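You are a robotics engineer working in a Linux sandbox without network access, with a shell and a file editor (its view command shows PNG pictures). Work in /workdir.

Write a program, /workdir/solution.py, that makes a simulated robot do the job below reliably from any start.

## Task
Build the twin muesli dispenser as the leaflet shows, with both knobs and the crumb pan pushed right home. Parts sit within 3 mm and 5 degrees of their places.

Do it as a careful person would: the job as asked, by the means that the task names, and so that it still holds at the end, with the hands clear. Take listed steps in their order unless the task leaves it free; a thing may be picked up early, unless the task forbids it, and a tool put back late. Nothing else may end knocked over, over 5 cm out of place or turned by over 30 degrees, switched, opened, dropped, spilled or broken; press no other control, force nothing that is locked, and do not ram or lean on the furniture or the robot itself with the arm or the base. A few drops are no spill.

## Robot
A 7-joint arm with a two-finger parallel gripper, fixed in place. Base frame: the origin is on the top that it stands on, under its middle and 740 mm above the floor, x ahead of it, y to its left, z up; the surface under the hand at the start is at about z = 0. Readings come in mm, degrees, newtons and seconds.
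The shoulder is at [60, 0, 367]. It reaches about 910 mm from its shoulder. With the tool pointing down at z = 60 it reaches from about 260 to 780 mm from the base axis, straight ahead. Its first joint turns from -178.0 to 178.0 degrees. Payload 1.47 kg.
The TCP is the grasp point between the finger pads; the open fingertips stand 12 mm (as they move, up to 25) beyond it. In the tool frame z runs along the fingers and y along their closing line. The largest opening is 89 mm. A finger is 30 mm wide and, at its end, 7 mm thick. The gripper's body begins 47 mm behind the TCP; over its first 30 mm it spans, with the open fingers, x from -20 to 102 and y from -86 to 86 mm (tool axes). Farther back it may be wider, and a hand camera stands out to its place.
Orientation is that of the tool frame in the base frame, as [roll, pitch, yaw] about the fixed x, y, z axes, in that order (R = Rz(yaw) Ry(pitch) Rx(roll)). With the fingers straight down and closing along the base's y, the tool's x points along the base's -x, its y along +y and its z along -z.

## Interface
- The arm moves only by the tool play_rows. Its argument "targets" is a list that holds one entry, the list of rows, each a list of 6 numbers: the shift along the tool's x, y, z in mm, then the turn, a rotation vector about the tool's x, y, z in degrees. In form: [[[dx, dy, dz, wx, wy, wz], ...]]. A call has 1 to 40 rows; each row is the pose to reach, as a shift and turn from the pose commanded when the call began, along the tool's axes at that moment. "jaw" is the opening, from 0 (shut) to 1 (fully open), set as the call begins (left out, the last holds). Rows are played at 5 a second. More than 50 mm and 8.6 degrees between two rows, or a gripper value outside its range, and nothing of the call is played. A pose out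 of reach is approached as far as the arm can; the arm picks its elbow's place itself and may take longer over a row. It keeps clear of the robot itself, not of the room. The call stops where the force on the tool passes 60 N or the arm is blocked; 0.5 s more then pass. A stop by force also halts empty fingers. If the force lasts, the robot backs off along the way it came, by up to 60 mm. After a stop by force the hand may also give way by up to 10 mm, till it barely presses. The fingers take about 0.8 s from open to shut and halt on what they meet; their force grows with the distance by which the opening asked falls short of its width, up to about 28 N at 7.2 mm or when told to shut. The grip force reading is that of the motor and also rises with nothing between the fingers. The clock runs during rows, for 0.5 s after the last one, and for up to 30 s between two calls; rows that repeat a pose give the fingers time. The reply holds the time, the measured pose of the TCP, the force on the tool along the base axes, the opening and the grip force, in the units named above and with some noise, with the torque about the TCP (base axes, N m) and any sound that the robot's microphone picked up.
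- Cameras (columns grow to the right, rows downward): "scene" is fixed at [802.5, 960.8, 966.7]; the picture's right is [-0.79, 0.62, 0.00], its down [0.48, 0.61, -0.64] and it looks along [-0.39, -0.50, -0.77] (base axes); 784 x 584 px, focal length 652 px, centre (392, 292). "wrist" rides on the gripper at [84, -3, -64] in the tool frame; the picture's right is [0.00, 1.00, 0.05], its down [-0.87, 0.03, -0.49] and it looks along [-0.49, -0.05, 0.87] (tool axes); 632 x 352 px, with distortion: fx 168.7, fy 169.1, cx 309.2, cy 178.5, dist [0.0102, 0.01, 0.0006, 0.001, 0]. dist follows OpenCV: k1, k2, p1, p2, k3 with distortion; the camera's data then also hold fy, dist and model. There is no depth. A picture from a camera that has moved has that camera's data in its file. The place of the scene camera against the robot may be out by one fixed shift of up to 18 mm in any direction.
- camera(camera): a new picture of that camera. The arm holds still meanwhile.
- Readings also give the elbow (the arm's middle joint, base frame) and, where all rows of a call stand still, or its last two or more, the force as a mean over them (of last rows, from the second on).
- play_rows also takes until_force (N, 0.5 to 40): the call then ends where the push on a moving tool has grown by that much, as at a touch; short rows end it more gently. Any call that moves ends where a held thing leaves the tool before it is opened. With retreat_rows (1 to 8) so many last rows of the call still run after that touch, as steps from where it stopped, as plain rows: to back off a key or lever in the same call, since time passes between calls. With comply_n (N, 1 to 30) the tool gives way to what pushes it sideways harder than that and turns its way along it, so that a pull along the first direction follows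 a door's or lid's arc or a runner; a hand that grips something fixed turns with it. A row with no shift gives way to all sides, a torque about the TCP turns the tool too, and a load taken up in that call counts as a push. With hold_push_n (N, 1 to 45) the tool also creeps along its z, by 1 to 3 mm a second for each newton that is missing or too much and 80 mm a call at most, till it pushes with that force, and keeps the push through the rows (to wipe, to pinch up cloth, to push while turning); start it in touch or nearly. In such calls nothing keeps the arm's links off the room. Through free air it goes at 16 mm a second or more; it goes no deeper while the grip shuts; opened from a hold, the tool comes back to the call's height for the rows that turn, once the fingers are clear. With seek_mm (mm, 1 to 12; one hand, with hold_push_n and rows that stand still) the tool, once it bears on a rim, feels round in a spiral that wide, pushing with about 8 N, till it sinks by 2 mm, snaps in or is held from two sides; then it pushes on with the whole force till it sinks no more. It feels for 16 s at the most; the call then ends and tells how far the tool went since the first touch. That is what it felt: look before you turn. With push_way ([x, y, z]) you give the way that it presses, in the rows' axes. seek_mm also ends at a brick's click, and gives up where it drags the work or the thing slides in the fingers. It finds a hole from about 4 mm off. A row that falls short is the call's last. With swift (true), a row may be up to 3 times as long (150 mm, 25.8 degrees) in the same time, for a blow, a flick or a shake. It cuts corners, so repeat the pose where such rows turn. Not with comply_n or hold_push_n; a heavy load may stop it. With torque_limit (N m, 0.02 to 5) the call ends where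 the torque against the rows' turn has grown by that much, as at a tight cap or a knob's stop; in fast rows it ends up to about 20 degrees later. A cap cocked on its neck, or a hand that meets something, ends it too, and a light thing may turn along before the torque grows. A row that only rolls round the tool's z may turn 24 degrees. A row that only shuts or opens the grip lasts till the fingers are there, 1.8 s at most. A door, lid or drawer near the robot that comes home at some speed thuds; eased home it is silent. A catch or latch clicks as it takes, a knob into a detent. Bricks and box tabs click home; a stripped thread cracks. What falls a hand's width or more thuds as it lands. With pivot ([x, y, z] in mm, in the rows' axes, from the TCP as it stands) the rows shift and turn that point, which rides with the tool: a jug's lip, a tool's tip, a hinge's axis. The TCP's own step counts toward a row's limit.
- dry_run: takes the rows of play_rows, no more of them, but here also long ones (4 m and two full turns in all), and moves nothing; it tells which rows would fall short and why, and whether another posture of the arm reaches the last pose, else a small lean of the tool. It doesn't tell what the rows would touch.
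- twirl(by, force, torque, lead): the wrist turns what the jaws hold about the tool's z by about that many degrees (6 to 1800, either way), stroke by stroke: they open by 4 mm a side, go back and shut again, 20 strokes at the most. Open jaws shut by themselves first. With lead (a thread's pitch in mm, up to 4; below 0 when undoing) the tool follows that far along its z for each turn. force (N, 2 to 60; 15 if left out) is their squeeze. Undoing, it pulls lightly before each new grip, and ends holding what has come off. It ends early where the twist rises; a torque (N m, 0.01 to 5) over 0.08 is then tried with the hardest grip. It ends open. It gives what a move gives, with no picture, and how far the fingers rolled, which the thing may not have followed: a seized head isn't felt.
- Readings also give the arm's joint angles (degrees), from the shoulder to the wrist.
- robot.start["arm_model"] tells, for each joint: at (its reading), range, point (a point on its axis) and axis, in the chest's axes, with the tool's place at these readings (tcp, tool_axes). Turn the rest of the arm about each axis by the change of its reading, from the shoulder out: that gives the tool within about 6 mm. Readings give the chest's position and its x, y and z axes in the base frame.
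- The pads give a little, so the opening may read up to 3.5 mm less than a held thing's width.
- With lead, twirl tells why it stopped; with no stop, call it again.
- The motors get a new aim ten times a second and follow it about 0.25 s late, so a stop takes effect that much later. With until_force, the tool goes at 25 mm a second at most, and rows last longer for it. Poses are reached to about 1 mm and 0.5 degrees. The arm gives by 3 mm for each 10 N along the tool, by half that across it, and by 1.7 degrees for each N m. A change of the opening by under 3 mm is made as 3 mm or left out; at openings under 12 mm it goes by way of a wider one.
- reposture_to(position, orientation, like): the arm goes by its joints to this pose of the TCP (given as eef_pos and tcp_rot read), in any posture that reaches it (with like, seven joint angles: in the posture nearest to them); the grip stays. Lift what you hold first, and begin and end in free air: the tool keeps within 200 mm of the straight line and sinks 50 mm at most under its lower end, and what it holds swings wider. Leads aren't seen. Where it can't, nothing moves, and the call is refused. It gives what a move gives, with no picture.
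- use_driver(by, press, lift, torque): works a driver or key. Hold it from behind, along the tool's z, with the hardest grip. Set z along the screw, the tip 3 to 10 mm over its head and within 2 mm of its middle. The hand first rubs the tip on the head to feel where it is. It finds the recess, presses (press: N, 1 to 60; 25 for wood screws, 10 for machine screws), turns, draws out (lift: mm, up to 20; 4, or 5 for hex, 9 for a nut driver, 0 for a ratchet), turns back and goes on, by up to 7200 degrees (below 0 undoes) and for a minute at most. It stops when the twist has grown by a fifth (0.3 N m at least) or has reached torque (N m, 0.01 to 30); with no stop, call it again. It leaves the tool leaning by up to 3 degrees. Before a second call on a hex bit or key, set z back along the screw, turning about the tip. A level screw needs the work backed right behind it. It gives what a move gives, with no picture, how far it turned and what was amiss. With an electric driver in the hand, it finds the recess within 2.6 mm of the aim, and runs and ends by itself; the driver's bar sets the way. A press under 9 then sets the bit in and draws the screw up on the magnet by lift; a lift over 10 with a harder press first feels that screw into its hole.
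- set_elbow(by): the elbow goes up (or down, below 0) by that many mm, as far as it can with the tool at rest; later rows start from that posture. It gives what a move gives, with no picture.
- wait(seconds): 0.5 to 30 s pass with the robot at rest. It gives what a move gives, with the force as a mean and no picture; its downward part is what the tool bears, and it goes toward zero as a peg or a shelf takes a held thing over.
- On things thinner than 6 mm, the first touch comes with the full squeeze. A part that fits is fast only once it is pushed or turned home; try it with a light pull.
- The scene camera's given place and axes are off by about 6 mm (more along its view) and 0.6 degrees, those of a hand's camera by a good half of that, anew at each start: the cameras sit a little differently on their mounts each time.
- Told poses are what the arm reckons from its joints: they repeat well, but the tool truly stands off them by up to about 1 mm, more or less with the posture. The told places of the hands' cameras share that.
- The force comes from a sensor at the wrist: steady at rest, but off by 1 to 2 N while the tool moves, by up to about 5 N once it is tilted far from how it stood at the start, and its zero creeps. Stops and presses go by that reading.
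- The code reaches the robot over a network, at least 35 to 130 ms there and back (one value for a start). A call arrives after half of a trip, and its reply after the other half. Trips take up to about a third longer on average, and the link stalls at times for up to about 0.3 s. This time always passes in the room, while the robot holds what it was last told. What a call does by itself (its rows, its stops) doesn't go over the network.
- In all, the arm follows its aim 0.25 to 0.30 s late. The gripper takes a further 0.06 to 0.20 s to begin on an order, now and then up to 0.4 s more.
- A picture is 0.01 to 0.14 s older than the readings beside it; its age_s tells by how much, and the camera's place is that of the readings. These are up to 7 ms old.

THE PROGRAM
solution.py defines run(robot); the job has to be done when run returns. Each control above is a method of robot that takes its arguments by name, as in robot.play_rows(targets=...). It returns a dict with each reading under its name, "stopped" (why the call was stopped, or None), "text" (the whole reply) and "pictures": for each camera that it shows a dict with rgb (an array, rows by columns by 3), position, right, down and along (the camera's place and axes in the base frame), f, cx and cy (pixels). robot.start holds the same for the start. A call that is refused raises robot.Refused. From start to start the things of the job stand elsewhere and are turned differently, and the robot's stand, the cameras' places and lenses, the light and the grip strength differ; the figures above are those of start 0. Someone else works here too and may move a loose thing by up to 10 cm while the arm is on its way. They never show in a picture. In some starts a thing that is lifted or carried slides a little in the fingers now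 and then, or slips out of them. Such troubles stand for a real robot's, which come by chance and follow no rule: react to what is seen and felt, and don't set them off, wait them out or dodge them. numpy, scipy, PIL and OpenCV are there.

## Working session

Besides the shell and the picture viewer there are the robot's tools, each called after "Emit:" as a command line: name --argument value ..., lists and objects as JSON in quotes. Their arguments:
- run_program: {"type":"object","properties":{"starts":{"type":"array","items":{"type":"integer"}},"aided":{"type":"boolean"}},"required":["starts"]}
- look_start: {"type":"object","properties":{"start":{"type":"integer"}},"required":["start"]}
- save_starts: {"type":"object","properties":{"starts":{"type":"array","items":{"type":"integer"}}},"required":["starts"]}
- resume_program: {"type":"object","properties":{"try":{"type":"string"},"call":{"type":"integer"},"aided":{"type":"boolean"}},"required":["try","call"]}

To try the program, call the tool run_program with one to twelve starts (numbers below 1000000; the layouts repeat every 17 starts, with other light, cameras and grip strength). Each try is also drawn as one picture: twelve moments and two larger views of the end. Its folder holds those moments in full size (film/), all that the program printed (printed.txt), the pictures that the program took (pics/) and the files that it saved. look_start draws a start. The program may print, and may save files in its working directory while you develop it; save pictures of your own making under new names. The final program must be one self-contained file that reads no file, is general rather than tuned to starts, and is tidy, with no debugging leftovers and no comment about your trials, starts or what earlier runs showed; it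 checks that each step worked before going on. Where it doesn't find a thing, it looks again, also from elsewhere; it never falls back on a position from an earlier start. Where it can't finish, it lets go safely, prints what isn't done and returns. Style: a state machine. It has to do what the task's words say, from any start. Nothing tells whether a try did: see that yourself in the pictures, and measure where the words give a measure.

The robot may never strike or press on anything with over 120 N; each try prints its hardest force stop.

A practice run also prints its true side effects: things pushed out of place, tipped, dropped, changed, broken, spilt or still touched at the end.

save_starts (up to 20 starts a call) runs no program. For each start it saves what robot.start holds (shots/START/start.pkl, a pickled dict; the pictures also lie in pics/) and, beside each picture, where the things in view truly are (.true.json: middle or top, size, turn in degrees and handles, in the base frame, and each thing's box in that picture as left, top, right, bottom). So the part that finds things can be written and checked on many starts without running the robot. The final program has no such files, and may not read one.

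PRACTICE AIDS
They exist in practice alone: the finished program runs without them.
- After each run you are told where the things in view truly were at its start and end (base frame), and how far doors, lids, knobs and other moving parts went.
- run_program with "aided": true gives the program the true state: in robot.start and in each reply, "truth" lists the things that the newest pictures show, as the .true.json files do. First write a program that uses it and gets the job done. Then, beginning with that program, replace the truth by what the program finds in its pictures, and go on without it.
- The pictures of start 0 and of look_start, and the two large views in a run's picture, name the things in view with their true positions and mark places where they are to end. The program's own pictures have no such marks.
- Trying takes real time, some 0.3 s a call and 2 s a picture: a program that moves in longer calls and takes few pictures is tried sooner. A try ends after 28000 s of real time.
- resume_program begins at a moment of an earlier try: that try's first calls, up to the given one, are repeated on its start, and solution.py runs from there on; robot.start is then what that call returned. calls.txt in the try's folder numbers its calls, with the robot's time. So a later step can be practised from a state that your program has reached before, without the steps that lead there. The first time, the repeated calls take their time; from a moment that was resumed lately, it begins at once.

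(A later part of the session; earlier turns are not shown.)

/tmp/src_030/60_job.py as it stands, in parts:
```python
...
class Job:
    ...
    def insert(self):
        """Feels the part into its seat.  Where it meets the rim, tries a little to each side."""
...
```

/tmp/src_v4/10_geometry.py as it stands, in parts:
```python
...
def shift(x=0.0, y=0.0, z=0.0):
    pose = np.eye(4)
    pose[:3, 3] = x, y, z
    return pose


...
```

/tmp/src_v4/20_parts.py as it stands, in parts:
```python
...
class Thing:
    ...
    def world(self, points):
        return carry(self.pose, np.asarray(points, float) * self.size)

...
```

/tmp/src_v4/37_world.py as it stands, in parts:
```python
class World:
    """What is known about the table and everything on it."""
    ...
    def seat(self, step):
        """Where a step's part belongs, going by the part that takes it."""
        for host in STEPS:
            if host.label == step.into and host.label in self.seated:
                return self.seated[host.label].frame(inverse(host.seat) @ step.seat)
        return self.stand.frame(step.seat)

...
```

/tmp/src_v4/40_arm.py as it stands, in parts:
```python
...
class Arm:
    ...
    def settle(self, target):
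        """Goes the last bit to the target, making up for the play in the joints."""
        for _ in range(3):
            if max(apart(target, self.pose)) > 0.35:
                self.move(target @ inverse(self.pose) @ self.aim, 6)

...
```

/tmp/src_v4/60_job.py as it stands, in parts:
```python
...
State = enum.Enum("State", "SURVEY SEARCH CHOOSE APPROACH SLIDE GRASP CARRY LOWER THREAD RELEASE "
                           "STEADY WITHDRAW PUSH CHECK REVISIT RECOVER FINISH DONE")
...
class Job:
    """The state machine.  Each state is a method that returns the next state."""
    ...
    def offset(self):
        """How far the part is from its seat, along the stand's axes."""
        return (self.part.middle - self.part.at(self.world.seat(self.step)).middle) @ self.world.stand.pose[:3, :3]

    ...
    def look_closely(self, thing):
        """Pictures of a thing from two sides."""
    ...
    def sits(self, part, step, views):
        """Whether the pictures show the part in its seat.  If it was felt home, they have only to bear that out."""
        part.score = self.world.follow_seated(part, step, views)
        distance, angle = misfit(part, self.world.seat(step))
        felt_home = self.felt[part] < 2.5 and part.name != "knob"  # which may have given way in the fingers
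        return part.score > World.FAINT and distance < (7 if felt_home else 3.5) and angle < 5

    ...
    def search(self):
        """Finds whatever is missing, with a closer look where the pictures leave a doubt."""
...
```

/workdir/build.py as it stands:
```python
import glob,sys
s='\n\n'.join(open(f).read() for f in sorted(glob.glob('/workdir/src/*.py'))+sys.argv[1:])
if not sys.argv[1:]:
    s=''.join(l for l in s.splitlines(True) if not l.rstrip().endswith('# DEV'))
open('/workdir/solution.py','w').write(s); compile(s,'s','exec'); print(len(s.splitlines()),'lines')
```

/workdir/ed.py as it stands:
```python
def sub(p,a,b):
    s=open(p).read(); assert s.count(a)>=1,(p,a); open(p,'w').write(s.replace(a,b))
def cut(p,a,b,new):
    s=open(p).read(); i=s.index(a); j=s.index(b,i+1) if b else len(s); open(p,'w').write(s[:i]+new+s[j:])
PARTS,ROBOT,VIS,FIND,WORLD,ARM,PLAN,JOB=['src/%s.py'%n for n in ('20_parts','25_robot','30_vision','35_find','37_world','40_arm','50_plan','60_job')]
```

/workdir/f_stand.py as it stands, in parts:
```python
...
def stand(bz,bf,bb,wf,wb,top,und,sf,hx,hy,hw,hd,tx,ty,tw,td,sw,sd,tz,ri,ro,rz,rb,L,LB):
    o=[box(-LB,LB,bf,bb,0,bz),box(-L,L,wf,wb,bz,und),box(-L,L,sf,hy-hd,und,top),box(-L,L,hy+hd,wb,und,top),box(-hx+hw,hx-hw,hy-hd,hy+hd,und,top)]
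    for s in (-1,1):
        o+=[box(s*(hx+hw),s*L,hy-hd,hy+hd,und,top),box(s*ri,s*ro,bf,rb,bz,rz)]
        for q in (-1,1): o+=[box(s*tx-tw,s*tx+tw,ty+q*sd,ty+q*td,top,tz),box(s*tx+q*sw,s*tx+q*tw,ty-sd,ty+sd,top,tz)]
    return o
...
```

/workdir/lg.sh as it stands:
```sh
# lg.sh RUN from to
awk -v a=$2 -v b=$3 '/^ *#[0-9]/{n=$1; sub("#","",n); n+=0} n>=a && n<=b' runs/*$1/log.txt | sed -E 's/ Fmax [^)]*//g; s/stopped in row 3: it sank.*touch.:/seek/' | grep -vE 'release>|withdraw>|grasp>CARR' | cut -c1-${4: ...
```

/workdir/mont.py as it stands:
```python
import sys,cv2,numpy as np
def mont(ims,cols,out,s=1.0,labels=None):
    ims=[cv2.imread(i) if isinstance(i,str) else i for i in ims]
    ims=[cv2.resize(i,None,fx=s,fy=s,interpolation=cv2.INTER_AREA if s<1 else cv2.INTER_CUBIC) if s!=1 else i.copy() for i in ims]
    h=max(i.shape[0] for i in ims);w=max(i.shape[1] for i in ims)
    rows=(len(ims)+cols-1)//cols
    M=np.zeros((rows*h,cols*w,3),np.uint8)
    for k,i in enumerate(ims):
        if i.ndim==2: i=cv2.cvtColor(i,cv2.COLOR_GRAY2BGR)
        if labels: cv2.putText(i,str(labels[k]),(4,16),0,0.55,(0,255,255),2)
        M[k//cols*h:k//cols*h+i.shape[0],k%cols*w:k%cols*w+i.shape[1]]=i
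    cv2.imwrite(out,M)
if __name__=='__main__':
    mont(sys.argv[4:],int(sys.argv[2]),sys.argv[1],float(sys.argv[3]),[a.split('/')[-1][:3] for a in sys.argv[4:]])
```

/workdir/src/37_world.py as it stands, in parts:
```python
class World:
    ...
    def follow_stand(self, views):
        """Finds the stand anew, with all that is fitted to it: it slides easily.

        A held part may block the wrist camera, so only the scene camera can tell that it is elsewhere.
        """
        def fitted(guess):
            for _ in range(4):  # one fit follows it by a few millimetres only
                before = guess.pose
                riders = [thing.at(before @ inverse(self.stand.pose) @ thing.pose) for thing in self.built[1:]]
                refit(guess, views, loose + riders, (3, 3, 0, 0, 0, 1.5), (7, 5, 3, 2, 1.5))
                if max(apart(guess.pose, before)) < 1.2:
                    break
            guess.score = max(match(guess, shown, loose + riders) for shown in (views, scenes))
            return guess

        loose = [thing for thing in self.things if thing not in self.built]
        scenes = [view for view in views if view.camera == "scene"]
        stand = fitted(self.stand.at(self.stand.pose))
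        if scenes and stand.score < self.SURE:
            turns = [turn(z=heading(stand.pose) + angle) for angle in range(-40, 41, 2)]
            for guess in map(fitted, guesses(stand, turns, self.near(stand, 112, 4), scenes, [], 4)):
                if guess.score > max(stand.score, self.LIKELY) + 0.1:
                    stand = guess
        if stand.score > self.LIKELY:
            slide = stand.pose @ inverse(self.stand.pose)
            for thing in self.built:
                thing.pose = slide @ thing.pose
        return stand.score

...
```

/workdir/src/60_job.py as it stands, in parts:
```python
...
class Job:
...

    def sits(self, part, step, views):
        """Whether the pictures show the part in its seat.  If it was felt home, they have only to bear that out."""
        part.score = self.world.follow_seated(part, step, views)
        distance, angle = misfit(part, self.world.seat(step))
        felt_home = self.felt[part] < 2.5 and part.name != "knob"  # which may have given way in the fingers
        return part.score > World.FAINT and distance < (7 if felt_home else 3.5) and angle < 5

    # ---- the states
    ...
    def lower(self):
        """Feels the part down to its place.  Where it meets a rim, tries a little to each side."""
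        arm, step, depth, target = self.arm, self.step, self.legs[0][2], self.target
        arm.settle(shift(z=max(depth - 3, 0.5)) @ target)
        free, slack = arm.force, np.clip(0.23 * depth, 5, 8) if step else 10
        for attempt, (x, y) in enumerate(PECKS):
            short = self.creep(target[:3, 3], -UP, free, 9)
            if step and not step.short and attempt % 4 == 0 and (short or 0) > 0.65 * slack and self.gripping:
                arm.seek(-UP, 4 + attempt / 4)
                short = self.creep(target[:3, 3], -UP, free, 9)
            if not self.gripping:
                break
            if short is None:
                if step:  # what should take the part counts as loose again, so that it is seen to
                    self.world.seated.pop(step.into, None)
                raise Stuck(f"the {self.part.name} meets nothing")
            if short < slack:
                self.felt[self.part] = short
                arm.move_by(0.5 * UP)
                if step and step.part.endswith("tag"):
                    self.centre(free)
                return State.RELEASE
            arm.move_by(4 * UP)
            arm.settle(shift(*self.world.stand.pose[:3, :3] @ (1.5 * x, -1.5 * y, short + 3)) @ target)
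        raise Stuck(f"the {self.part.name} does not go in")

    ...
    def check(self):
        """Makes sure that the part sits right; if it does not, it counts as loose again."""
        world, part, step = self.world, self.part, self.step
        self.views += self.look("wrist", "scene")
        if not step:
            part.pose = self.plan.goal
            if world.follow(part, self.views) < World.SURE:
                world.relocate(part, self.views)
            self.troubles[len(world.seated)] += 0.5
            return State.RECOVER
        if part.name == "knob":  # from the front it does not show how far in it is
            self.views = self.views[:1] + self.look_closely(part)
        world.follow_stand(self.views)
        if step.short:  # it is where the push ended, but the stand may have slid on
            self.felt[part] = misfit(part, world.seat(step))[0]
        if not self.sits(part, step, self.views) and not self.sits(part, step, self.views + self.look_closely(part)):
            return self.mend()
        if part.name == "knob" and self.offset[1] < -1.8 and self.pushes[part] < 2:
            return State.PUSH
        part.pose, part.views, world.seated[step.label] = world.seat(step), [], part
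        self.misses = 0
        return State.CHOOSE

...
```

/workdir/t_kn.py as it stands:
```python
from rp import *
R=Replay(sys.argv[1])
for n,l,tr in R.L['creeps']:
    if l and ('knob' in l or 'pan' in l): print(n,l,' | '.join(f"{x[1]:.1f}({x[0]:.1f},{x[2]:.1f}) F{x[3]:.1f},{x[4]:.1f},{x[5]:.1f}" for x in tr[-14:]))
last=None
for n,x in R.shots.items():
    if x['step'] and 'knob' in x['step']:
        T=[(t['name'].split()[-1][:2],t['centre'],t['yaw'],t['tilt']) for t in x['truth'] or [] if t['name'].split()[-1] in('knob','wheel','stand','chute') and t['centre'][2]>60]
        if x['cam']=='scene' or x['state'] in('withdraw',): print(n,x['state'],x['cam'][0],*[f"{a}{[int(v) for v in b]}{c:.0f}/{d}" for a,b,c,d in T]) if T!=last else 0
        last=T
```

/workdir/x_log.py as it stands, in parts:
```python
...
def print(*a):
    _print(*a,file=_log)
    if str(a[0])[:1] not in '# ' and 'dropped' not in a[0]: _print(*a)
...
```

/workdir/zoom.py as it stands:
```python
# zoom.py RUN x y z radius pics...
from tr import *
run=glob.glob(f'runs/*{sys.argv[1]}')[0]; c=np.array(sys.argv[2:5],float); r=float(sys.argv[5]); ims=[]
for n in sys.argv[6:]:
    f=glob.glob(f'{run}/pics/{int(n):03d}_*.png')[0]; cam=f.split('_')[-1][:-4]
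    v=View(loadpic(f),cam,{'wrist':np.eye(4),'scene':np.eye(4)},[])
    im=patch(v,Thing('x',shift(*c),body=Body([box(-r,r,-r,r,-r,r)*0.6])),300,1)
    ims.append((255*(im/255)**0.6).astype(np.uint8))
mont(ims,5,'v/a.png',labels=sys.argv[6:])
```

View /workdir/v/a.png

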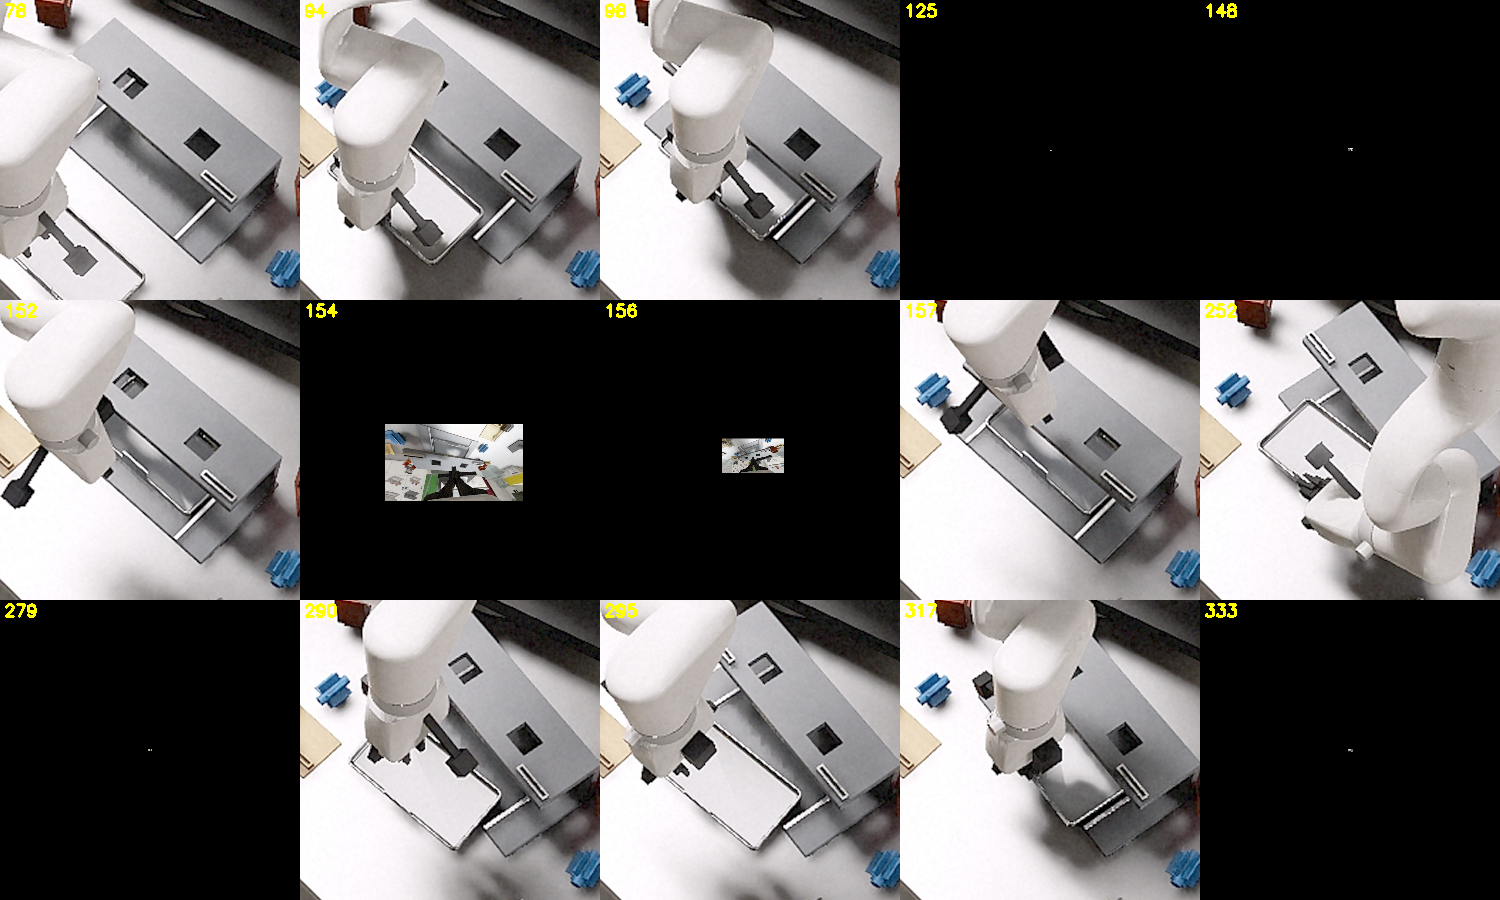

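```bash
cd /workdir && cat > x_stop3.py <<'E'
# ---- DEV: stop after the first check
_check=Job.check
def check(s):
    r=_check(s)
    return r if r is State.PUSH else State.DONE
Job.check=check
E
python3 build.py x_log.py x_stop3.py; cat rp.py tr.py; python3 mont.py v/a.png 2 1.2 runs/062_start143/pics/{125,148,151,154,156}_wrist.png
```

```text
2642 lines
from tr import *
class Replay:
    def __init__(s,run):
        s.run=run=glob.glob(f'runs/*{run}')[0] if not run.startswith('runs') else run
        s.L=pickle.load(open(f'{run}/log.pkl','rb')); s.r=Fake(); s.r.start=s.L['start']; s.arm=Arm(s.r); s.shots={x['n']:x for x in s.L['shots']}
    def view(s,n):
        x=s.shots[n]; a=s.arm; a.pose,a.joints,a.gap=x['pose'],x['joints'],x['gap']
        s.r.pic=loadpic(sorted(glob.glob(f"{s.run}/pics/*.png"),key=lambda f:int(os.path.basename(f).split('_')[0]))[2+list(s.shots).index(n)]); return a.look(x['cam'])
    def world(s,n):
        x=s.shots[n]; s.arm.mounts.update(x['mounts']); w=World(s.arm.mounts); w.things=[Thing(*t) for t in x['things']]; w.stand=w.things[0] if w.things else None
        for k,i in x.get('seated',{}).items(): w.seated[k]=w.things[i]
        return w,(w.things[x['part']] if x['part'] is not None else None)
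    def truth(s,n,size): return [x for x in (true_thing(t,size) for t in s.shots[n]['truth'] or []) if x]
    def list(s): print(' '.join(f"{n}:{x['state'][:4]}"+('*' if x['cam']=='scene' else '') for n,x in s.shots.items()))
    def show(s,ns,out='v/a.png',cols=2,k=1,over=True):
        ims=[]
        for n in ns:
            w,p=s.world(n); v=s.view(n); ims.append(draw(v,w.things if over else [],w.things,k))
        mont(ims,cols,out,labels=ns)
if __name__=='__main__':
    R=Replay(sys.argv[1])
    if len(sys.argv)>2: R.show([abs(int(a)) for a in sys.argv[2:]],over=int(sys.argv[2])>0)
    else: R.list()
from dev import *
NAMES={'crumb pan':'pan','paddle wheel':'wheel','portion knob':'knob','hopper lid':'lid','dispenser stand':'stand','parts rest':'rest','hopper holder':'holder'}
def true_thing(t,size):
    n=NAMES.get(t['name'],t['name'])
    if n not in SHAPES: return None
    R=turn(z=t['yaw'])
    if n=='leaflet': size=t['size'][0]/443
    if n=='hopper' and t['tilt']>45:
        h=t['foot_top_z'][1]-t['foot_top_z'][0]; R=R@(turn(x=-90) if h<98*size else turn(y=90))
    if n=='holder' and t['tilt']>100: R=R@DOWN
    return Thing(n,shift(*t['centre'])@R@shift(*-SHAPES[n].body.middle*size),size)
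def truths(lists):
    T={}
    for l in lists:
        for t in l or []: T[(t['name'],round(t['centre'][0]/30),round(t['centre'][1]/30))]=t
    size=[t for t in T.values() if 'stand' in t['name']][0]['size'][0]/320
    out=[]
    for t in T.values():
        x=true_thing(t,size)
        if x and not any(o.name==x.name and length(o.middle-x.middle)<10 for o in out): out.append(x)
    return out
class Fake:
    def camera(s,camera): return dict(pictures={camera:s.pic})
def load(run):
    D=pickle.load(open(f'runs/{run}/survey.pkl','rb')); r=Fake(); r.start=D['start']; arm=Arm(r); V=[]
    for s in D['shots']:
        arm.pose,arm.joints,arm.gap,r.pic=s['pose'],s['joints'],s['gap'],s['pic']; V.append(arm.look(s['cam']))
    T=[s['truth'] for s in D['shots']]
    return arm,V,truths(T) if any(T) else None
def err(t,T):
    c=[x for x in T if x.name==t.name]
    if not c: return np.full(3,999.),999
    x=min(c,key=lambda x:length(x.middle-t.middle))
    return t.middle-x.middle,min(apart(t.pose@w,x.pose)[1] for w in t.shape.twins)
def loadw(run):
    arm,V,T=load(run); L,m=pickle.load(open(f'runs/{run}/world.pkl','rb')); arm.mounts.update(m)
    w=World(arm.mounts); w.things=[Thing(*x) for x in L]; w.stand=w.things[0]; return arm,V,T,w
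def patch(v,t,size=150,pad=1.25):
    p=v.project(t.middle)[0]; r=max(length(v.project(t.world(t.body.corners))[0]-p).max()*pad,8); k=size/2/r
    return cv2.warpAffine(v.rgb[:,:,::-1],np.array([[k,0,size/2-k*p[0]],[0,k,size/2-k*p[1]]]),(size,size),flags=cv2.INTER_CUBIC)
def topview(things,centre,half=260,size=420,extra=()):
    im=np.full((size,size,3),255,np.uint8); k=size/2/half
    P=lambda p:np.rint(np.stack([(p[:,1]-centre[1])*k+size/2,(p[:,0]-centre[0])*k+size/2],1)).astype(np.int32)
    col=dict(chute=(0,0,220),wheel=(220,80,0),hopper=(180,180,0),rest=(0,150,200),holder=(0,150,200),hand=(0,160,0))
    for t in [PEDESTAL,*things,*extra]:
        for s in t.body.solids: cv2.polylines(im,[cv2.convexHull(P(t.world(s)))],True,col.get(t.name,(60,60,60)),1,cv2.LINE_AA)
    cv2.circle(im,tuple(map(int,P(np.array([[60.,0]]))[0])),int(50*k),(0,0,0),2); return im
def world_of(i):
    g=sorted(glob.glob(f'runs/*_start{i}/survey.pkl'))
    if g: arm,V,T=load(g[0].split('/')[1])
    else:
        r=Fake(); r.start=pickle.load(open(f'runs/021_start{i+34}/log.pkl','rb'))['start']; arm=Arm(r)
        T=[Thing(*x) for x in pickle.load(open(f'runs/021_start{i+34}/world.pkl','rb'))[0]]
    st=[t for t in T if t.name=='stand'][0]
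    for t in T:
        if i%17==8 and t.name=='hopper' and t.pose[2,2]<.5: t.pose=shift(*t.middle)@HALF_TURN@shift(*-t.middle)@t.pose
    if not any(t.name=='leaflet' for t in T): T.append(Thing('leaflet',st.pose@shift(378,289),1))
    return arm,T,st
```

Emit:
run_program --starts '[143]' --aided true

```text
start 143: the program ran to its end; ended at 242 s after 133 calls; force stops 0; side effects: none; picture: runs/063_start143/film.png
truly, at the start (base frame, mm): crumb pan middle [528.0, 56.0, 14.0], turned 76.0 degrees; muesli tag middle [549.0, 300.0, 24.0], turned 71.0 degrees; chute middle [208.0, -152.0, 42.0], turned 18.0 degrees; paddle wheel middle [338.0, -112.0, 17.0], turned 73.0 degrees; portion knob middle [410.0, -160.0, 18.0], turned 75.0 degrees; hopper middle [153.0, -251.0, 77.0], turned 81.0 degrees; hopper lid middle [344.0, -367.0, 13.0], turned -115.0 degrees; granola tag middle [458.0, -115.0, 24.0], turned 68.0 degrees; chute middle [297.0, 310.0, 42.0], turned -150.0 degrees; paddle wheel middle [404.0, 323.0, 17.0], turned 86.0 degrees; portion knob middle [515.0, 256.0, 18.0], turned 69.0 degrees; hopper middle [386.0, 561.0, 69.0], turned 70.0 degrees; hopper lid middle [549.0, 484.0, 13.0], turned 169.0 degrees; leaflet middle [174.0, 532.0, 138.0], turned 74.0 degrees; hopper holder middle [369.0, 463.0, 8.0], turned 55.0 degrees; dispenser stand middle [332.0, 92.0, 63.0], turned 75.0 degrees
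truly, at the end (base frame, mm): crumb pan middle [326.0, 90.0, 28.0], turned 75.0 degrees; muesli tag middle [549.0, 300.0, 24.0], turned 71.0 degrees; chute middle [208.0, -152.0, 42.0], turned 18.0 degrees; paddle wheel middle [338.0, -112.0, 17.0], turned 73.0 degrees; portion knob middle [410.0, -160.0, 18.0], turned 75.0 degrees; hopper middle [153.0, -251.0, 77.0], turned 81.0 degrees; hopper lid middle [344.0, -367.0, 13.0], turned -115.0 degrees; granola tag middle [458.0, -115.0, 24.0], turned 68.0 degrees; chute middle [297.0, 310.0, 42.0], turned -150.0 degrees; paddle wheel middle [404.0, 323.0, 17.0], turned 86.0 degrees; portion knob middle [515.0, 256.0, 18.0], turned 69.0 degrees; hopper middle [386.0, 561.0, 69.0], turned 70.0 degrees; hopper lid middle [549.0, 484.0, 13.0], turned 169.0 degrees; dispenser stand middle [332.0, 92.0, 63.0], turned 75.0 degrees; parts rest middle [421.0, -124.0, 8.0], turned 75.0 degrees; parts rest middle [544.0, 284.0, 8.0], turned 64.0 degrees
END crumb pan[-3.4,0.5,3.6;0,2] mem 558
```

View /workdir/v/a.png

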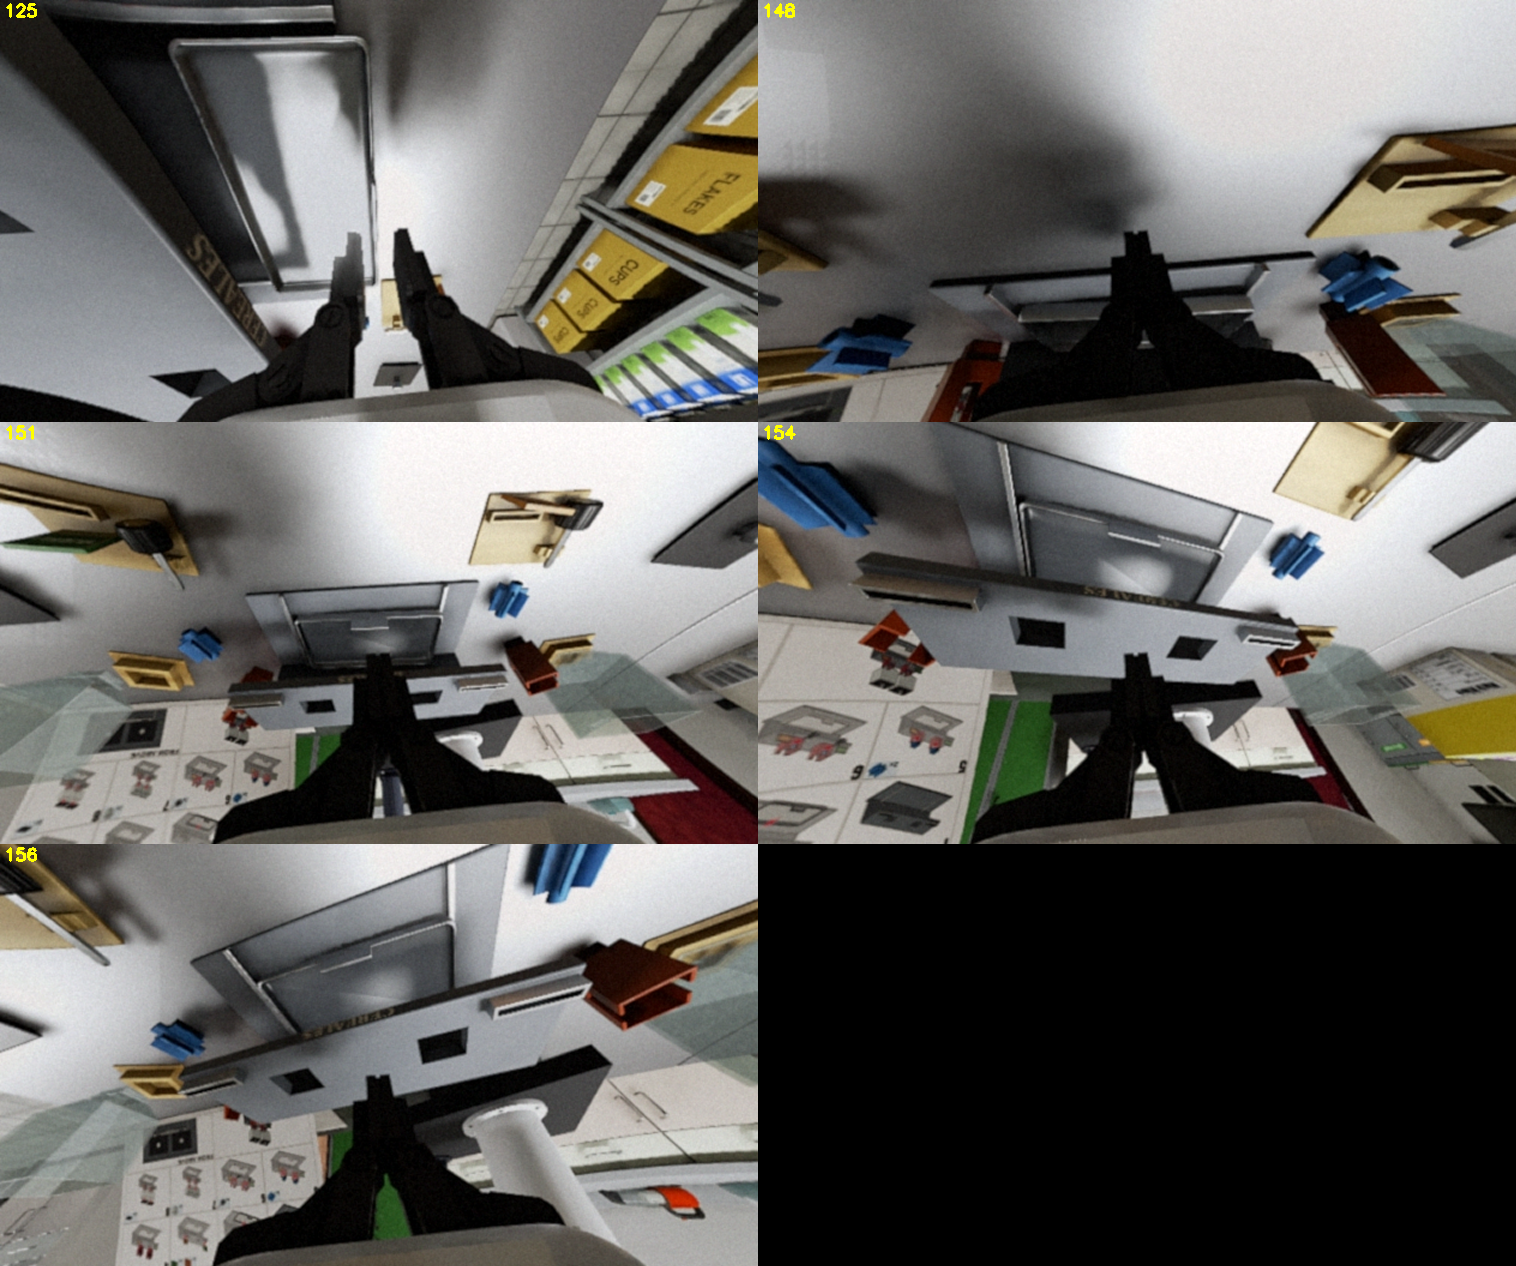

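```bash
cd /workdir && export OMP_NUM_THREADS=1 OPENBLAS_NUM_THREADS=1 && cat runs/063_start143/log.txt | cut -c1-300; python3 t_kn.py 063_start143; grep -h -A6 "== crumb pan" runs/0[3-6]*/log.txt | grep -E "lower>" | sed -E 's/ Fmax [^)]*//g' | awk '{$1="";print}' | sort | uniq -c | sort -k3 | tr '\n' ';' | tr -s ' '
```

```text
#46 survey>SEAR   cpu11
#60 search>CHOO hopper:1mm|47 hopper:2mm|41 missing []  cpu134
#60 choose>APPR == crumb pan cost 9 w4 lean 0,0 
#73 approach>GRAS  pan[-1.3,0,0|64] pan[-0.1,0,0|65] pan[0.1,-0.2,-0.1|56]
#76 grasp>CARR gap 3.9 
#83 carry>LOWE  held[0,-1.2,-0.2|54] stand[0,0.4,-0.2|58] held[0,0.5,-0.1|55] stand[0,0,0|56] stand[-3,2.3,-0.2|40]
#104 lower>RELE  creep(5.7 Fmax 0.5,0.1,2.9) creep(5.2 Fmax 0.4,0.2,3) creep(4.5 Fmax 0.6,0.4,3.1)
#105 release>WITH  
#108 withdraw>PUSH  
#130 push>CHEC  stand[0.1,-1.5,-0.2|45] creep(1.3 Fmax 0.6,2.5,0.2)
#132 check>CHOO  stand[3.1,-0.6,0.5|64] seated[-3.3,0,0.4,0.2,0.1,0.3|49]
END crumb pan[-3.4,0.5,3.6;0,2] mem 558
92 crumb pan -0.9(0.1,15.3) F0.0,-0.1,0.0 | -1.1(0.1,12.5) F-0.1,-0.0,0.0 | -1.1(-0.0,11.1) F0.0,-0.1,0.0 | -1.2(0.0,8.2) F0.0,-0.1,0.0 | -1.0(0.3,6.3) F-0.1,-0.0,1.6 | -1.2(0.1,5.7) F0.5,-0.1,2.9
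97 crumb pan -1.6(0.1,6.7) F-0.1,-0.0,0.9 | -1.6(0.3,5.2) F0.4,-0.2,3.0
103 crumb pan 1.4(0.7,6.1) F-0.0,-0.2,0.3 | 1.0(0.6,4.5) F0.6,-0.4,3.1
127 crumb pan -60.4(0.1,-0.0) F0.1,-0.2,-0.1 | -59.1(0.1,-0.1) F0.0,0.0,-0.1 | -56.3(0.3,-0.3) F0.0,-0.1,0.0 | -54.6(0.3,-0.2) F0.1,0.0,0.1 | -51.6(0.2,-0.4) F0.0,0.0,-0.1 | -50.5(0.1,-0.5) F-0.0,-0.2,-0.1 | -47.4(0.1,-0.4) F-0.1,-0.5,0.2 | -39.5(-0.1,-0.1) F-0.1,-0.5,0.0 | -31.3(-0.5,-0.2) F0.0,-0.1,0.1 | -23.3(-0.3,-0.0) F0.1,-0.4,0.0 | -15.0(-0.4,-0.1) F-0.0,-0.2,0.0 | -7.3(0.1,-0.2) F0.1,-0.5,0.2 | -1.4(0.0,-0.0) F-0.1,-0.7,0.1 | -1.3(-0.0,0.2) F-0.6,-2.5,0.1
 4 lower>RELE creep(-0.1); 5 lower>RELE creep(-0.2); 4 lower>RELE creep(-0.3); 2 lower>RELE creep(-0.4); 1 lower>RELE creep(-0.5); 1 lower>RELE creep(-1.4); 1 lower>RELE creep(-4.6); 7 lower>RELE creep(0); 6 lower>RELE creep(0.1); 6 lower>RELE creep(0.2); 1 lower>RELE creep(1); 1 lower>RELE creep(1.2); 1 lower>RELE creep(1.4); 1 lower>RELE creep(1.5); 2 lower>RELE creep(1.8); 1 lower>RELE creep(2.3); 1 lower>RELE creep(3); 1 lower>RELE creep(5.7) creep(5.2) creep(4.5); 1 lower>RELE creep(6.3) creep(6.5) creep(6.7) creep(-0.1); 1 lower>RELE creep(6.4) creep(5.5) creep(4.3); 1 lower>RELE creep(6.6) creep(6.9) creep(5.7) creep(0.3); 1 lower>RELE creep(6.9) creep(4.6); 1 lower>RELE creep(7) creep(6.2) creep(4.8); 1 lower>RELE creep(7.2) creep(7) creep(0.2); 1 lower>RELE creep(7.7) creep(8.6) creep(8.2) creep(1.6); 1 lower>None creep(7.9) creep(8.9) creep(7.9) creep(9) creep(8.9) creep(8.7) creep(8.7) creep(8.8) creep(8.7);
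```

```bash
cd /workdir && export OMP_NUM_THREADS=1 OPENBLAS_NUM_THREADS=1 && for f in $(grep -lE "creep\((6.4|6.9|7|6.3|6.6|7.2|7.7|7.9|3|2.3) " runs/0[3-6]*/log.txt); do grep -A8 "== crumb pan" $f | grep -E "carry>|lower>|check>" | sed -E 's/ Fmax [^)]*//g' | head -3 > /tmp/x; if grep -qE "lower.*creep\((6|7|3|2.3)" /tmp/x; then echo $f; cat /tmp/x | cut -c1-200; grep END $f | grep -o "crumb pan[^ ]*"; fi; done; echo; grep -h -A4 "== crumb pan" runs/0[4-6]*/log.txt | grep "carry>" | awk '{print $(NF-1), $NF}' | tr '\n' ';'; grep -n "^def match" -A32 src/30_vision.py; grep -n "^def refit" -A22 src/30_vision.py
```

```text
runs/035_start60/log.txt
#230 carry>LOWE  held[-1,-0.7,-6.1|46] stand[-0.4,0.3,-0.2|64] held[0,0.4,-0.1|53] stand[0.3,-0.1,0.1|57] stand[0,0,0|19]
#264 lower>RELE  creep(6.3) creep(6.5) creep(6.7) creep(-0.1)
#294 check>CHOO  stand[0,1.1,0.1|67] seated[0.4,-0.8,1.4,1.5,0.1,0.1|58]
runs/039_start98/log.txt
#77 carry>LOWE  held[0,-0.2,0.3|44] stand[0.4,0.2,-0.1|66] held[0,0.4,-0.2|54] stand[0.1,-0.2,0|65] stand[0,0,0|19]
#103 lower>RELE  creep(7.2) creep(7) creep(0.2)
#132 check>CHOO  stand[0.3,1.1,-0.1|63] seated[0.8,-1.4,2.5,1.7,0.1,0.4|55]
runs/040_start76/log.txt
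#80 carry>LOWE  held[0,-0.6,-0.7|44] stand[-0.4,0,0|58] held[0,-1.1,0|50] stand[-0.1,0.1,0|57] stand[-0.1,1.4,0|49]
#104 lower>RELE  creep(7) creep(6.2) creep(4.8)
#133 check>CHOO  stand[0.1,0.5,0.1|70] seated[-0.4,-0.9,1.2,1.7,-0.6,-0.4|55]
runs/040_start93/log.txt
#96 carry>LOWE  held[0,0.4,-0.2|55] stand[-0.3,0.4,-0.3|64] held[0,-1.3,-0.3|52] stand[0.4,0.9,-0.4|59] stand[-2.3,0.8,0.3|37]
#153 lower>None  creep(7.9) creep(8.9) creep(7.9) creep(9) creep(8.9) creep(8.7) creep(8.7) creep(8.8) creep(8.7)
#164 carry>LOWE  held[0,-0.3,-0.3|47] stand[1.9,-1.8,0.1|67] held[0,-0.7,-0.2|53] stand[0.4,0,0.1|59] stand[0,0,0|20]
runs/042_start78/log.txt
#83 carry>LOWE  held[0,-1,-0.4|55] stand[-0.4,0.6,-0.1|65] held[0,-0.4,-0.3|60] stand[-0.2,0.3,-0.2|62] stand[-0.6,-0.2,0|39]
#105 lower>RELE  creep(6.4) creep(5.5) creep(4.3)
#134 check>CHOO  stand[1,0.1,0.1|70] seated[-0.1,-0.9,1.2,1.8,-0.3,-0.1|59]
runs/043_start115/log.txt
#80 carry>LOWE  held[0,1.2,-0.3|59] stand[0,0.3,-0.1|69] held[0,0.9,0.3|59] stand[0.4,0,0.2|63] stand[0,0,0|23]
#92 lower>RELE  creep(3)
#121 check>CHOO  stand[0,0.3,0.3|62] seated[0.6,-1.5,2.5,1.8,-0.1,-0.2|57]
runs/044_start83/log.txt
#88 carry>LOWE  held[0,0,-0.7|54] stand[0.1,0.4,-0.2|61] held[0,0.4,-0.5|54] stand[0.1,0,0|61] stand[-2.2,1.9,0|37]
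#106 lower>RELE  creep(6.9) creep(4.6)
#137 check>CHOO  stand[1.7,0.3,0.3|72] seated[0.1,-0.2,0.4,1.8,-0.1,-0.1|57]
runs/044_start86/log.txt
#72 carry>LOWE  held[0,1.2,1.6|59] stand[0.5,0.2,0|62] held[0,-0.3,-0.7|51] stand[0,0.1,0|63] stand[0,0,0|31]
#84 lower>RELE  creep(2.3)
#113 check>CHOO  stand[-0.4,-0.7,0|71] seated[0.9,-1.3,1.4,1.5,-0.2,0.3|55]
runs/056_start161/log.txt
#100 carry>LOWE  held[0,-1,-0.2|53] stand[-0.3,0.5,-0.2|59] held[0,-1.2,-0.3|52] stand[0.1,0,0|61] stand[-0.2,1.2,0.3|45]
#138 lower>RELE  creep(6.6) creep(6.9) creep(5.7) creep(0.3)
#167 check>CHOO  stand[-0.2,0.4,-0.1|70] seated[0.5,-1.2,1.5,1.8,-0.1,-0.1|58]
runs/056_start531/log.txt
#96 carry>LOWE  held[0,-1.6,-0.1|55] stand[-0.3,0.2,0.1|69] held[0,-0.1,0.1|54] stand[0.3,-0.7,0.4|68] stand[0,0,0|29]
#128 lower>RELE  creep(7.7) creep(8.6) creep(8.2) creep(1.6)
#157 check>CHOO  stand[-0.4,-0.5,-0.1|75] seated[1.1,-0.9,1.6,2.1,-0.1,0|60]

stand[0,0.3,0.2|58] stand[0,0,0|35];stand[0.2,-0.3,0.1|60] stand[0,0,0|23];stand[-0.1,0.1,0|57] stand[-0.1,1.4,0|49];stand[0.4,0.9,-0.4|59] stand[-2.3,0.8,0.3|37];stand[0,0,0.1|51] stand[0.3,1.9,-0.3|40];stand[0.2,-0.2,0.1|56] stand[-0.1,0.5,0|45];stand[0.2,0.8,-0.4|54] stand[0,0,0|31];stand[-0.2,0.3,-0.2|62] stand[-0.6,-0.2,0|39];stand[0.4,0,0.2|63] stand[0,0,0|23];stand[0.1,0.4,-0.1|51] stand[-0.1,-0.2,0.2|36];stand[0.2,0.3,-0.1|63] stand[0,0,0|20];stand[0.2,-0.2,0|66] stand[0,0,0|36];stand[0.1,0,0|61] stand[-2.2,1.9,0|37];stand[0.3,-0.2,0.1|60] stand[0,0,0|33];stand[-0.1,0.1,-0.1|66] stand[0,-0.9,-0.1|40];stand[0,0.1,0|63] stand[0,0,0|31];stand[-0.1,-0.8,0.4|63] stand[0,0,0|13];stand[0.2,0,0.1|60] stand[0,0,0|31];stand[0.1,0.1,-0.1|59] stand[0,0,0|3];stand[0.3,0.1,0|59] stand[0,0.1,0|42];stand[-0.1,-0.1,0|64] stand[0,0,0|31];stand[-0.2,0,0|66] stand[0,0,0|10];stand[0.1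,0,0|61] stand[-0.2,1.2,0.3|45];stand[0.3,-0.7,0.4|68] stand[0,0,0|29];stand[0.2,0.3,0.1|57] stand[0.3,0.8,-0.4|44];stand[0.1,-0.1,0.1|50] stand[0,0,0|30];stand[0.2,-0.2,0.1|64] stand[0,0,0|26];stand[0.2,-0.2,0.1|64] stand[0,0,0|17];stand[0.1,-0.2,0.2|57] stand[-0.2,1.4,0.1|47];stand[0,0,0|56] stand[-3,2.3,-0.2|40];
```

```bash
cd /workdir && cat > /tmp/s.py <<'E'
import re,glob,collections,numpy as np
D=collections.defaultdict(list); X=[]; P=collections.defaultdict(list)
for f in glob.glob('/workdir/runs/0[3-6]*/log.txt'):
    part=None; cur=None
    for l in open(f):
        m=re.search(r'== (.*?) cost',l)
        if m: part=m.group(1).split()[-1] if 'park' not in m.group(1) else None; cur=None
        S=[(np.array(a.split(','),float),int(b)) for a,b in re.findall(r'stand\[([^|]*)\|(-?\d+)\]',l)]
        if 'carry>' in l and len(S)==3 and part: cur=[S[2],None,None]; D[part].append(cur)
        if ('lower>' in l or 'thread>' in l) and cur: cur[2]=l.count('creep')
        if 'push>' in l and S: P[part].append((S[0][1],float(np.hypot(*S[0][0][:2]).round(1))))
        if 'check>' in l and cur and S and cur[1] is None: cur[1]=S[0]
        if 'check>' in l and part=='pan': X+=[float(x.split(',')[0]) for x in re.findall(r'seated\[([^|]*)\|',l)[:1]]
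for p,L in D.items():
    for lo,hi in((-99,36),(36,50),(50,100)):
        M=[c for c in L if lo<c[0][1]<=hi and c[2]]
        if M: print(p,lo,hi,len(M),'shift mean %.1f max %.1f'%(np.mean([np.hypot(*c[0][0][:2]) for c in M]),max(np.hypot(*c[0][0][:2]) for c in M)),'multi %.2f'%np.mean([c[2]>1 for c in M]))
print(np.sort(X)); print({p:sorted(v)[:40:2] for p,v in P.items()})
E
python3 /tmp/s.py
```

```text
pan -99 36 36 shift mean 0.0 max 0.2 multi 0.08
pan 36 50 17 shift mean 1.3 max 3.8 multi 0.35
pan 50 100 2 shift mean 1.3 max 1.3 multi 0.00
tag 50 100 104 shift mean 0.3 max 1.4 multi 0.13
chute 50 100 98 shift mean 0.3 max 1.1 multi 0.07
wheel 36 50 2 shift mean 0.6 max 1.1 multi 0.00
wheel 50 100 96 shift mean 0.3 max 0.7 multi 0.04
knob 50 100 97 shift mean 0.3 max 1.1 multi 0.25
hopper -99 36 3 shift mean 0.0 max 0.0 multi 0.00
hopper 36 50 12 shift mean 0.8 max 1.4 multi 0.33
hopper 50 100 64 shift mean 0.5 max 2.0 multi 0.48
lid -99 36 7 shift mean 0.0 max 0.0 multi 0.00
lid 36 50 12 shift mean 0.7 max 1.6 multi 0.08
lid 50 100 51 shift mean 0.5 max 2.2 multi 0.02
[-3.3 -1.4 -1.  -0.9 -0.9 -0.9 -0.8 -0.7 -0.7 -0.7 -0.6 -0.5 -0.4 -0.4
 -0.4 -0.3 -0.2 -0.1 -0.1 -0.1 -0.1  0.   0.   0.   0.   0.   0.1  0.1
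  0.1  0.1  0.1  0.2  0.2  0.3  0.3  0.4  0.4  0.4  0.4  0.5  0.5  0.5
  0.5  0.5  0.6  0.6  0.6  0.7  0.7  0.8  0.8  0.9  0.9  0.9  1.   1.
  1.   1.1  1.1  1.3  1.4  1.4]
{'pan': [(29, 0.0), (36, 0.0), (37, 1.0), (39, 0.4), (40, 0.6), (43, 0.2), (43, 0.5), (43, 1.2), (44, 0.9), (45, 0.3), (45, 0.8), (46, 0.4), (46, 1.0), (47, 0.5), (47, 0.6), (48, 1.2), (49, 0.4), (49, 1.1), (50, 0.6), (51, 1.5)], 'knob': [(49, 35.5), (62, 3.0), (67, 0.3), (68, 1.2), (69, 0.4), (71, 0.0), (71, 0.0)]}
```

```bash
cd /workdir && export OMP_NUM_THREADS=1 OPENBLAS_NUM_THREADS=1 && python3 zoom.py 062_start143 350 90 40 200 225 231 234 241 248 && python3 mont.py v/b.png 3 0.79 runs/062_start143/pics/{233,240,247}_wrist.png && python3 -c "
import cv2,numpy as np
a,b=cv2.imread('v/a.png'),cv2.imread('v/b.png'); w=min(a.shape[1],b.shape[1]); cv2.imwrite('v/a.png',np.vstack([a[:,:w],b[:,:w]]))"
```

```text
(no output)
```

View /workdir/v/a.png

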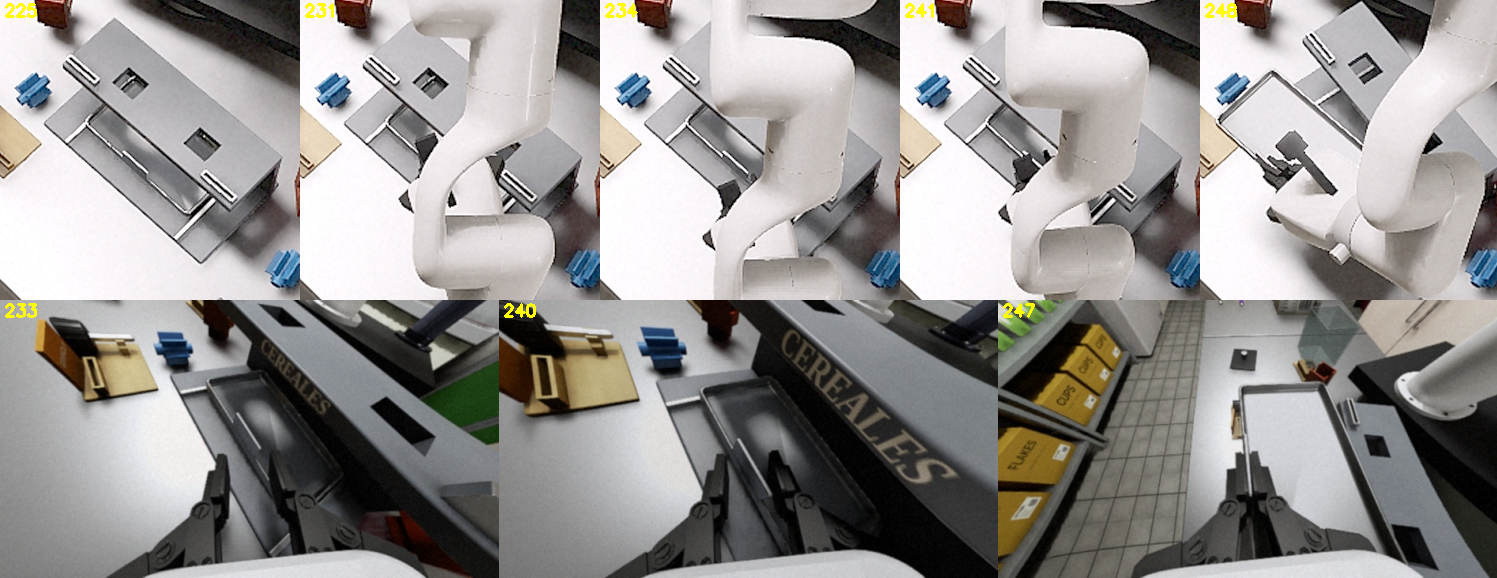

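```bash
cd /workdir && cat > /tmp/e.py <<'E'
import sys; sys.path.insert(0,'/workdir')
from ed import *
sub(WORLD,"""        if stand.score > self.LIKELY:
            slide""","""        if stand.score > (self.LIKELY if scenes else self.SURE):
            slide""")
sub(JOB,"""        arm.settle(shift(z=max(depth - 3, 0.5)) @ target)
        free, slack = arm.force, np.clip(0.23 * depth, 5, 8) if step else 10
""","""        railed = step and step.part == "pan"  # its only rims are two low rails at its sides
        arm.settle(shift(z=max(depth - 3, 0.5)) @ target)
        free, slack = arm.force, 3.5 if railed else np.clip(0.23 * depth, 5, 8) if step else 10
""")
sub(JOB,"if step and not step.short and attempt % 4 == 0","if step and not railed and attempt % 4 == 0")
sub(JOB,"""            arm.settle(shift(*self.world.stand.pose[:3, :3] @ (1.5 * x, -1.5 * y, short + 3)) @ target)
""","""            aside = (2 * y + 4 * x, 0) if railed else (1.5 * x, -1.5 * y)
            arm.settle(shift(*self.world.stand.pose[:3, :3] @ (*aside, short + 3)) @ target)
""")
sub(JOB,"""        return part.score > World.FAINT and distance < (7 if felt_home else 3.5) and angle < 5
""","""        on_rail = part.name == "pan" and abs(self.offset[0]) > 2.5
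        return part.score > World.FAINT and distance < (7 if felt_home else 3.5) and angle < 5 and not on_rail
""")
sub(JOB,"""    def sits(self, part, step, views):
        \"\"\"Whether the pictures show the part in its seat.  If it was felt home, they have only to bear that out.\"\"\"
""","""    def sits(self, views):
        \"\"\"Whether the pictures show the part in its seat.  If it was felt home, they have only to bear that out.\"\"\"
        part, step = self.part, self.step
""")
sub(JOB,"if not self.sits(part, step, self.views) and not self.sits(part, step, self.views + self.look_closely(part)):","if not self.sits(self.views) and not self.sits(self.views + self.look_closely(part)):")
E
python3 /tmp/e.py && grep -n "sits(" src/*.py x_*.py; python3 build.py x_log.py x_stop3.py
```

```text
src/60_job.py:182:    def sits(self, views):
src/60_job.py:496:        if not self.sits(self.views) and not self.sits(self.views + self.look_closely(part)):
2646 lines
```

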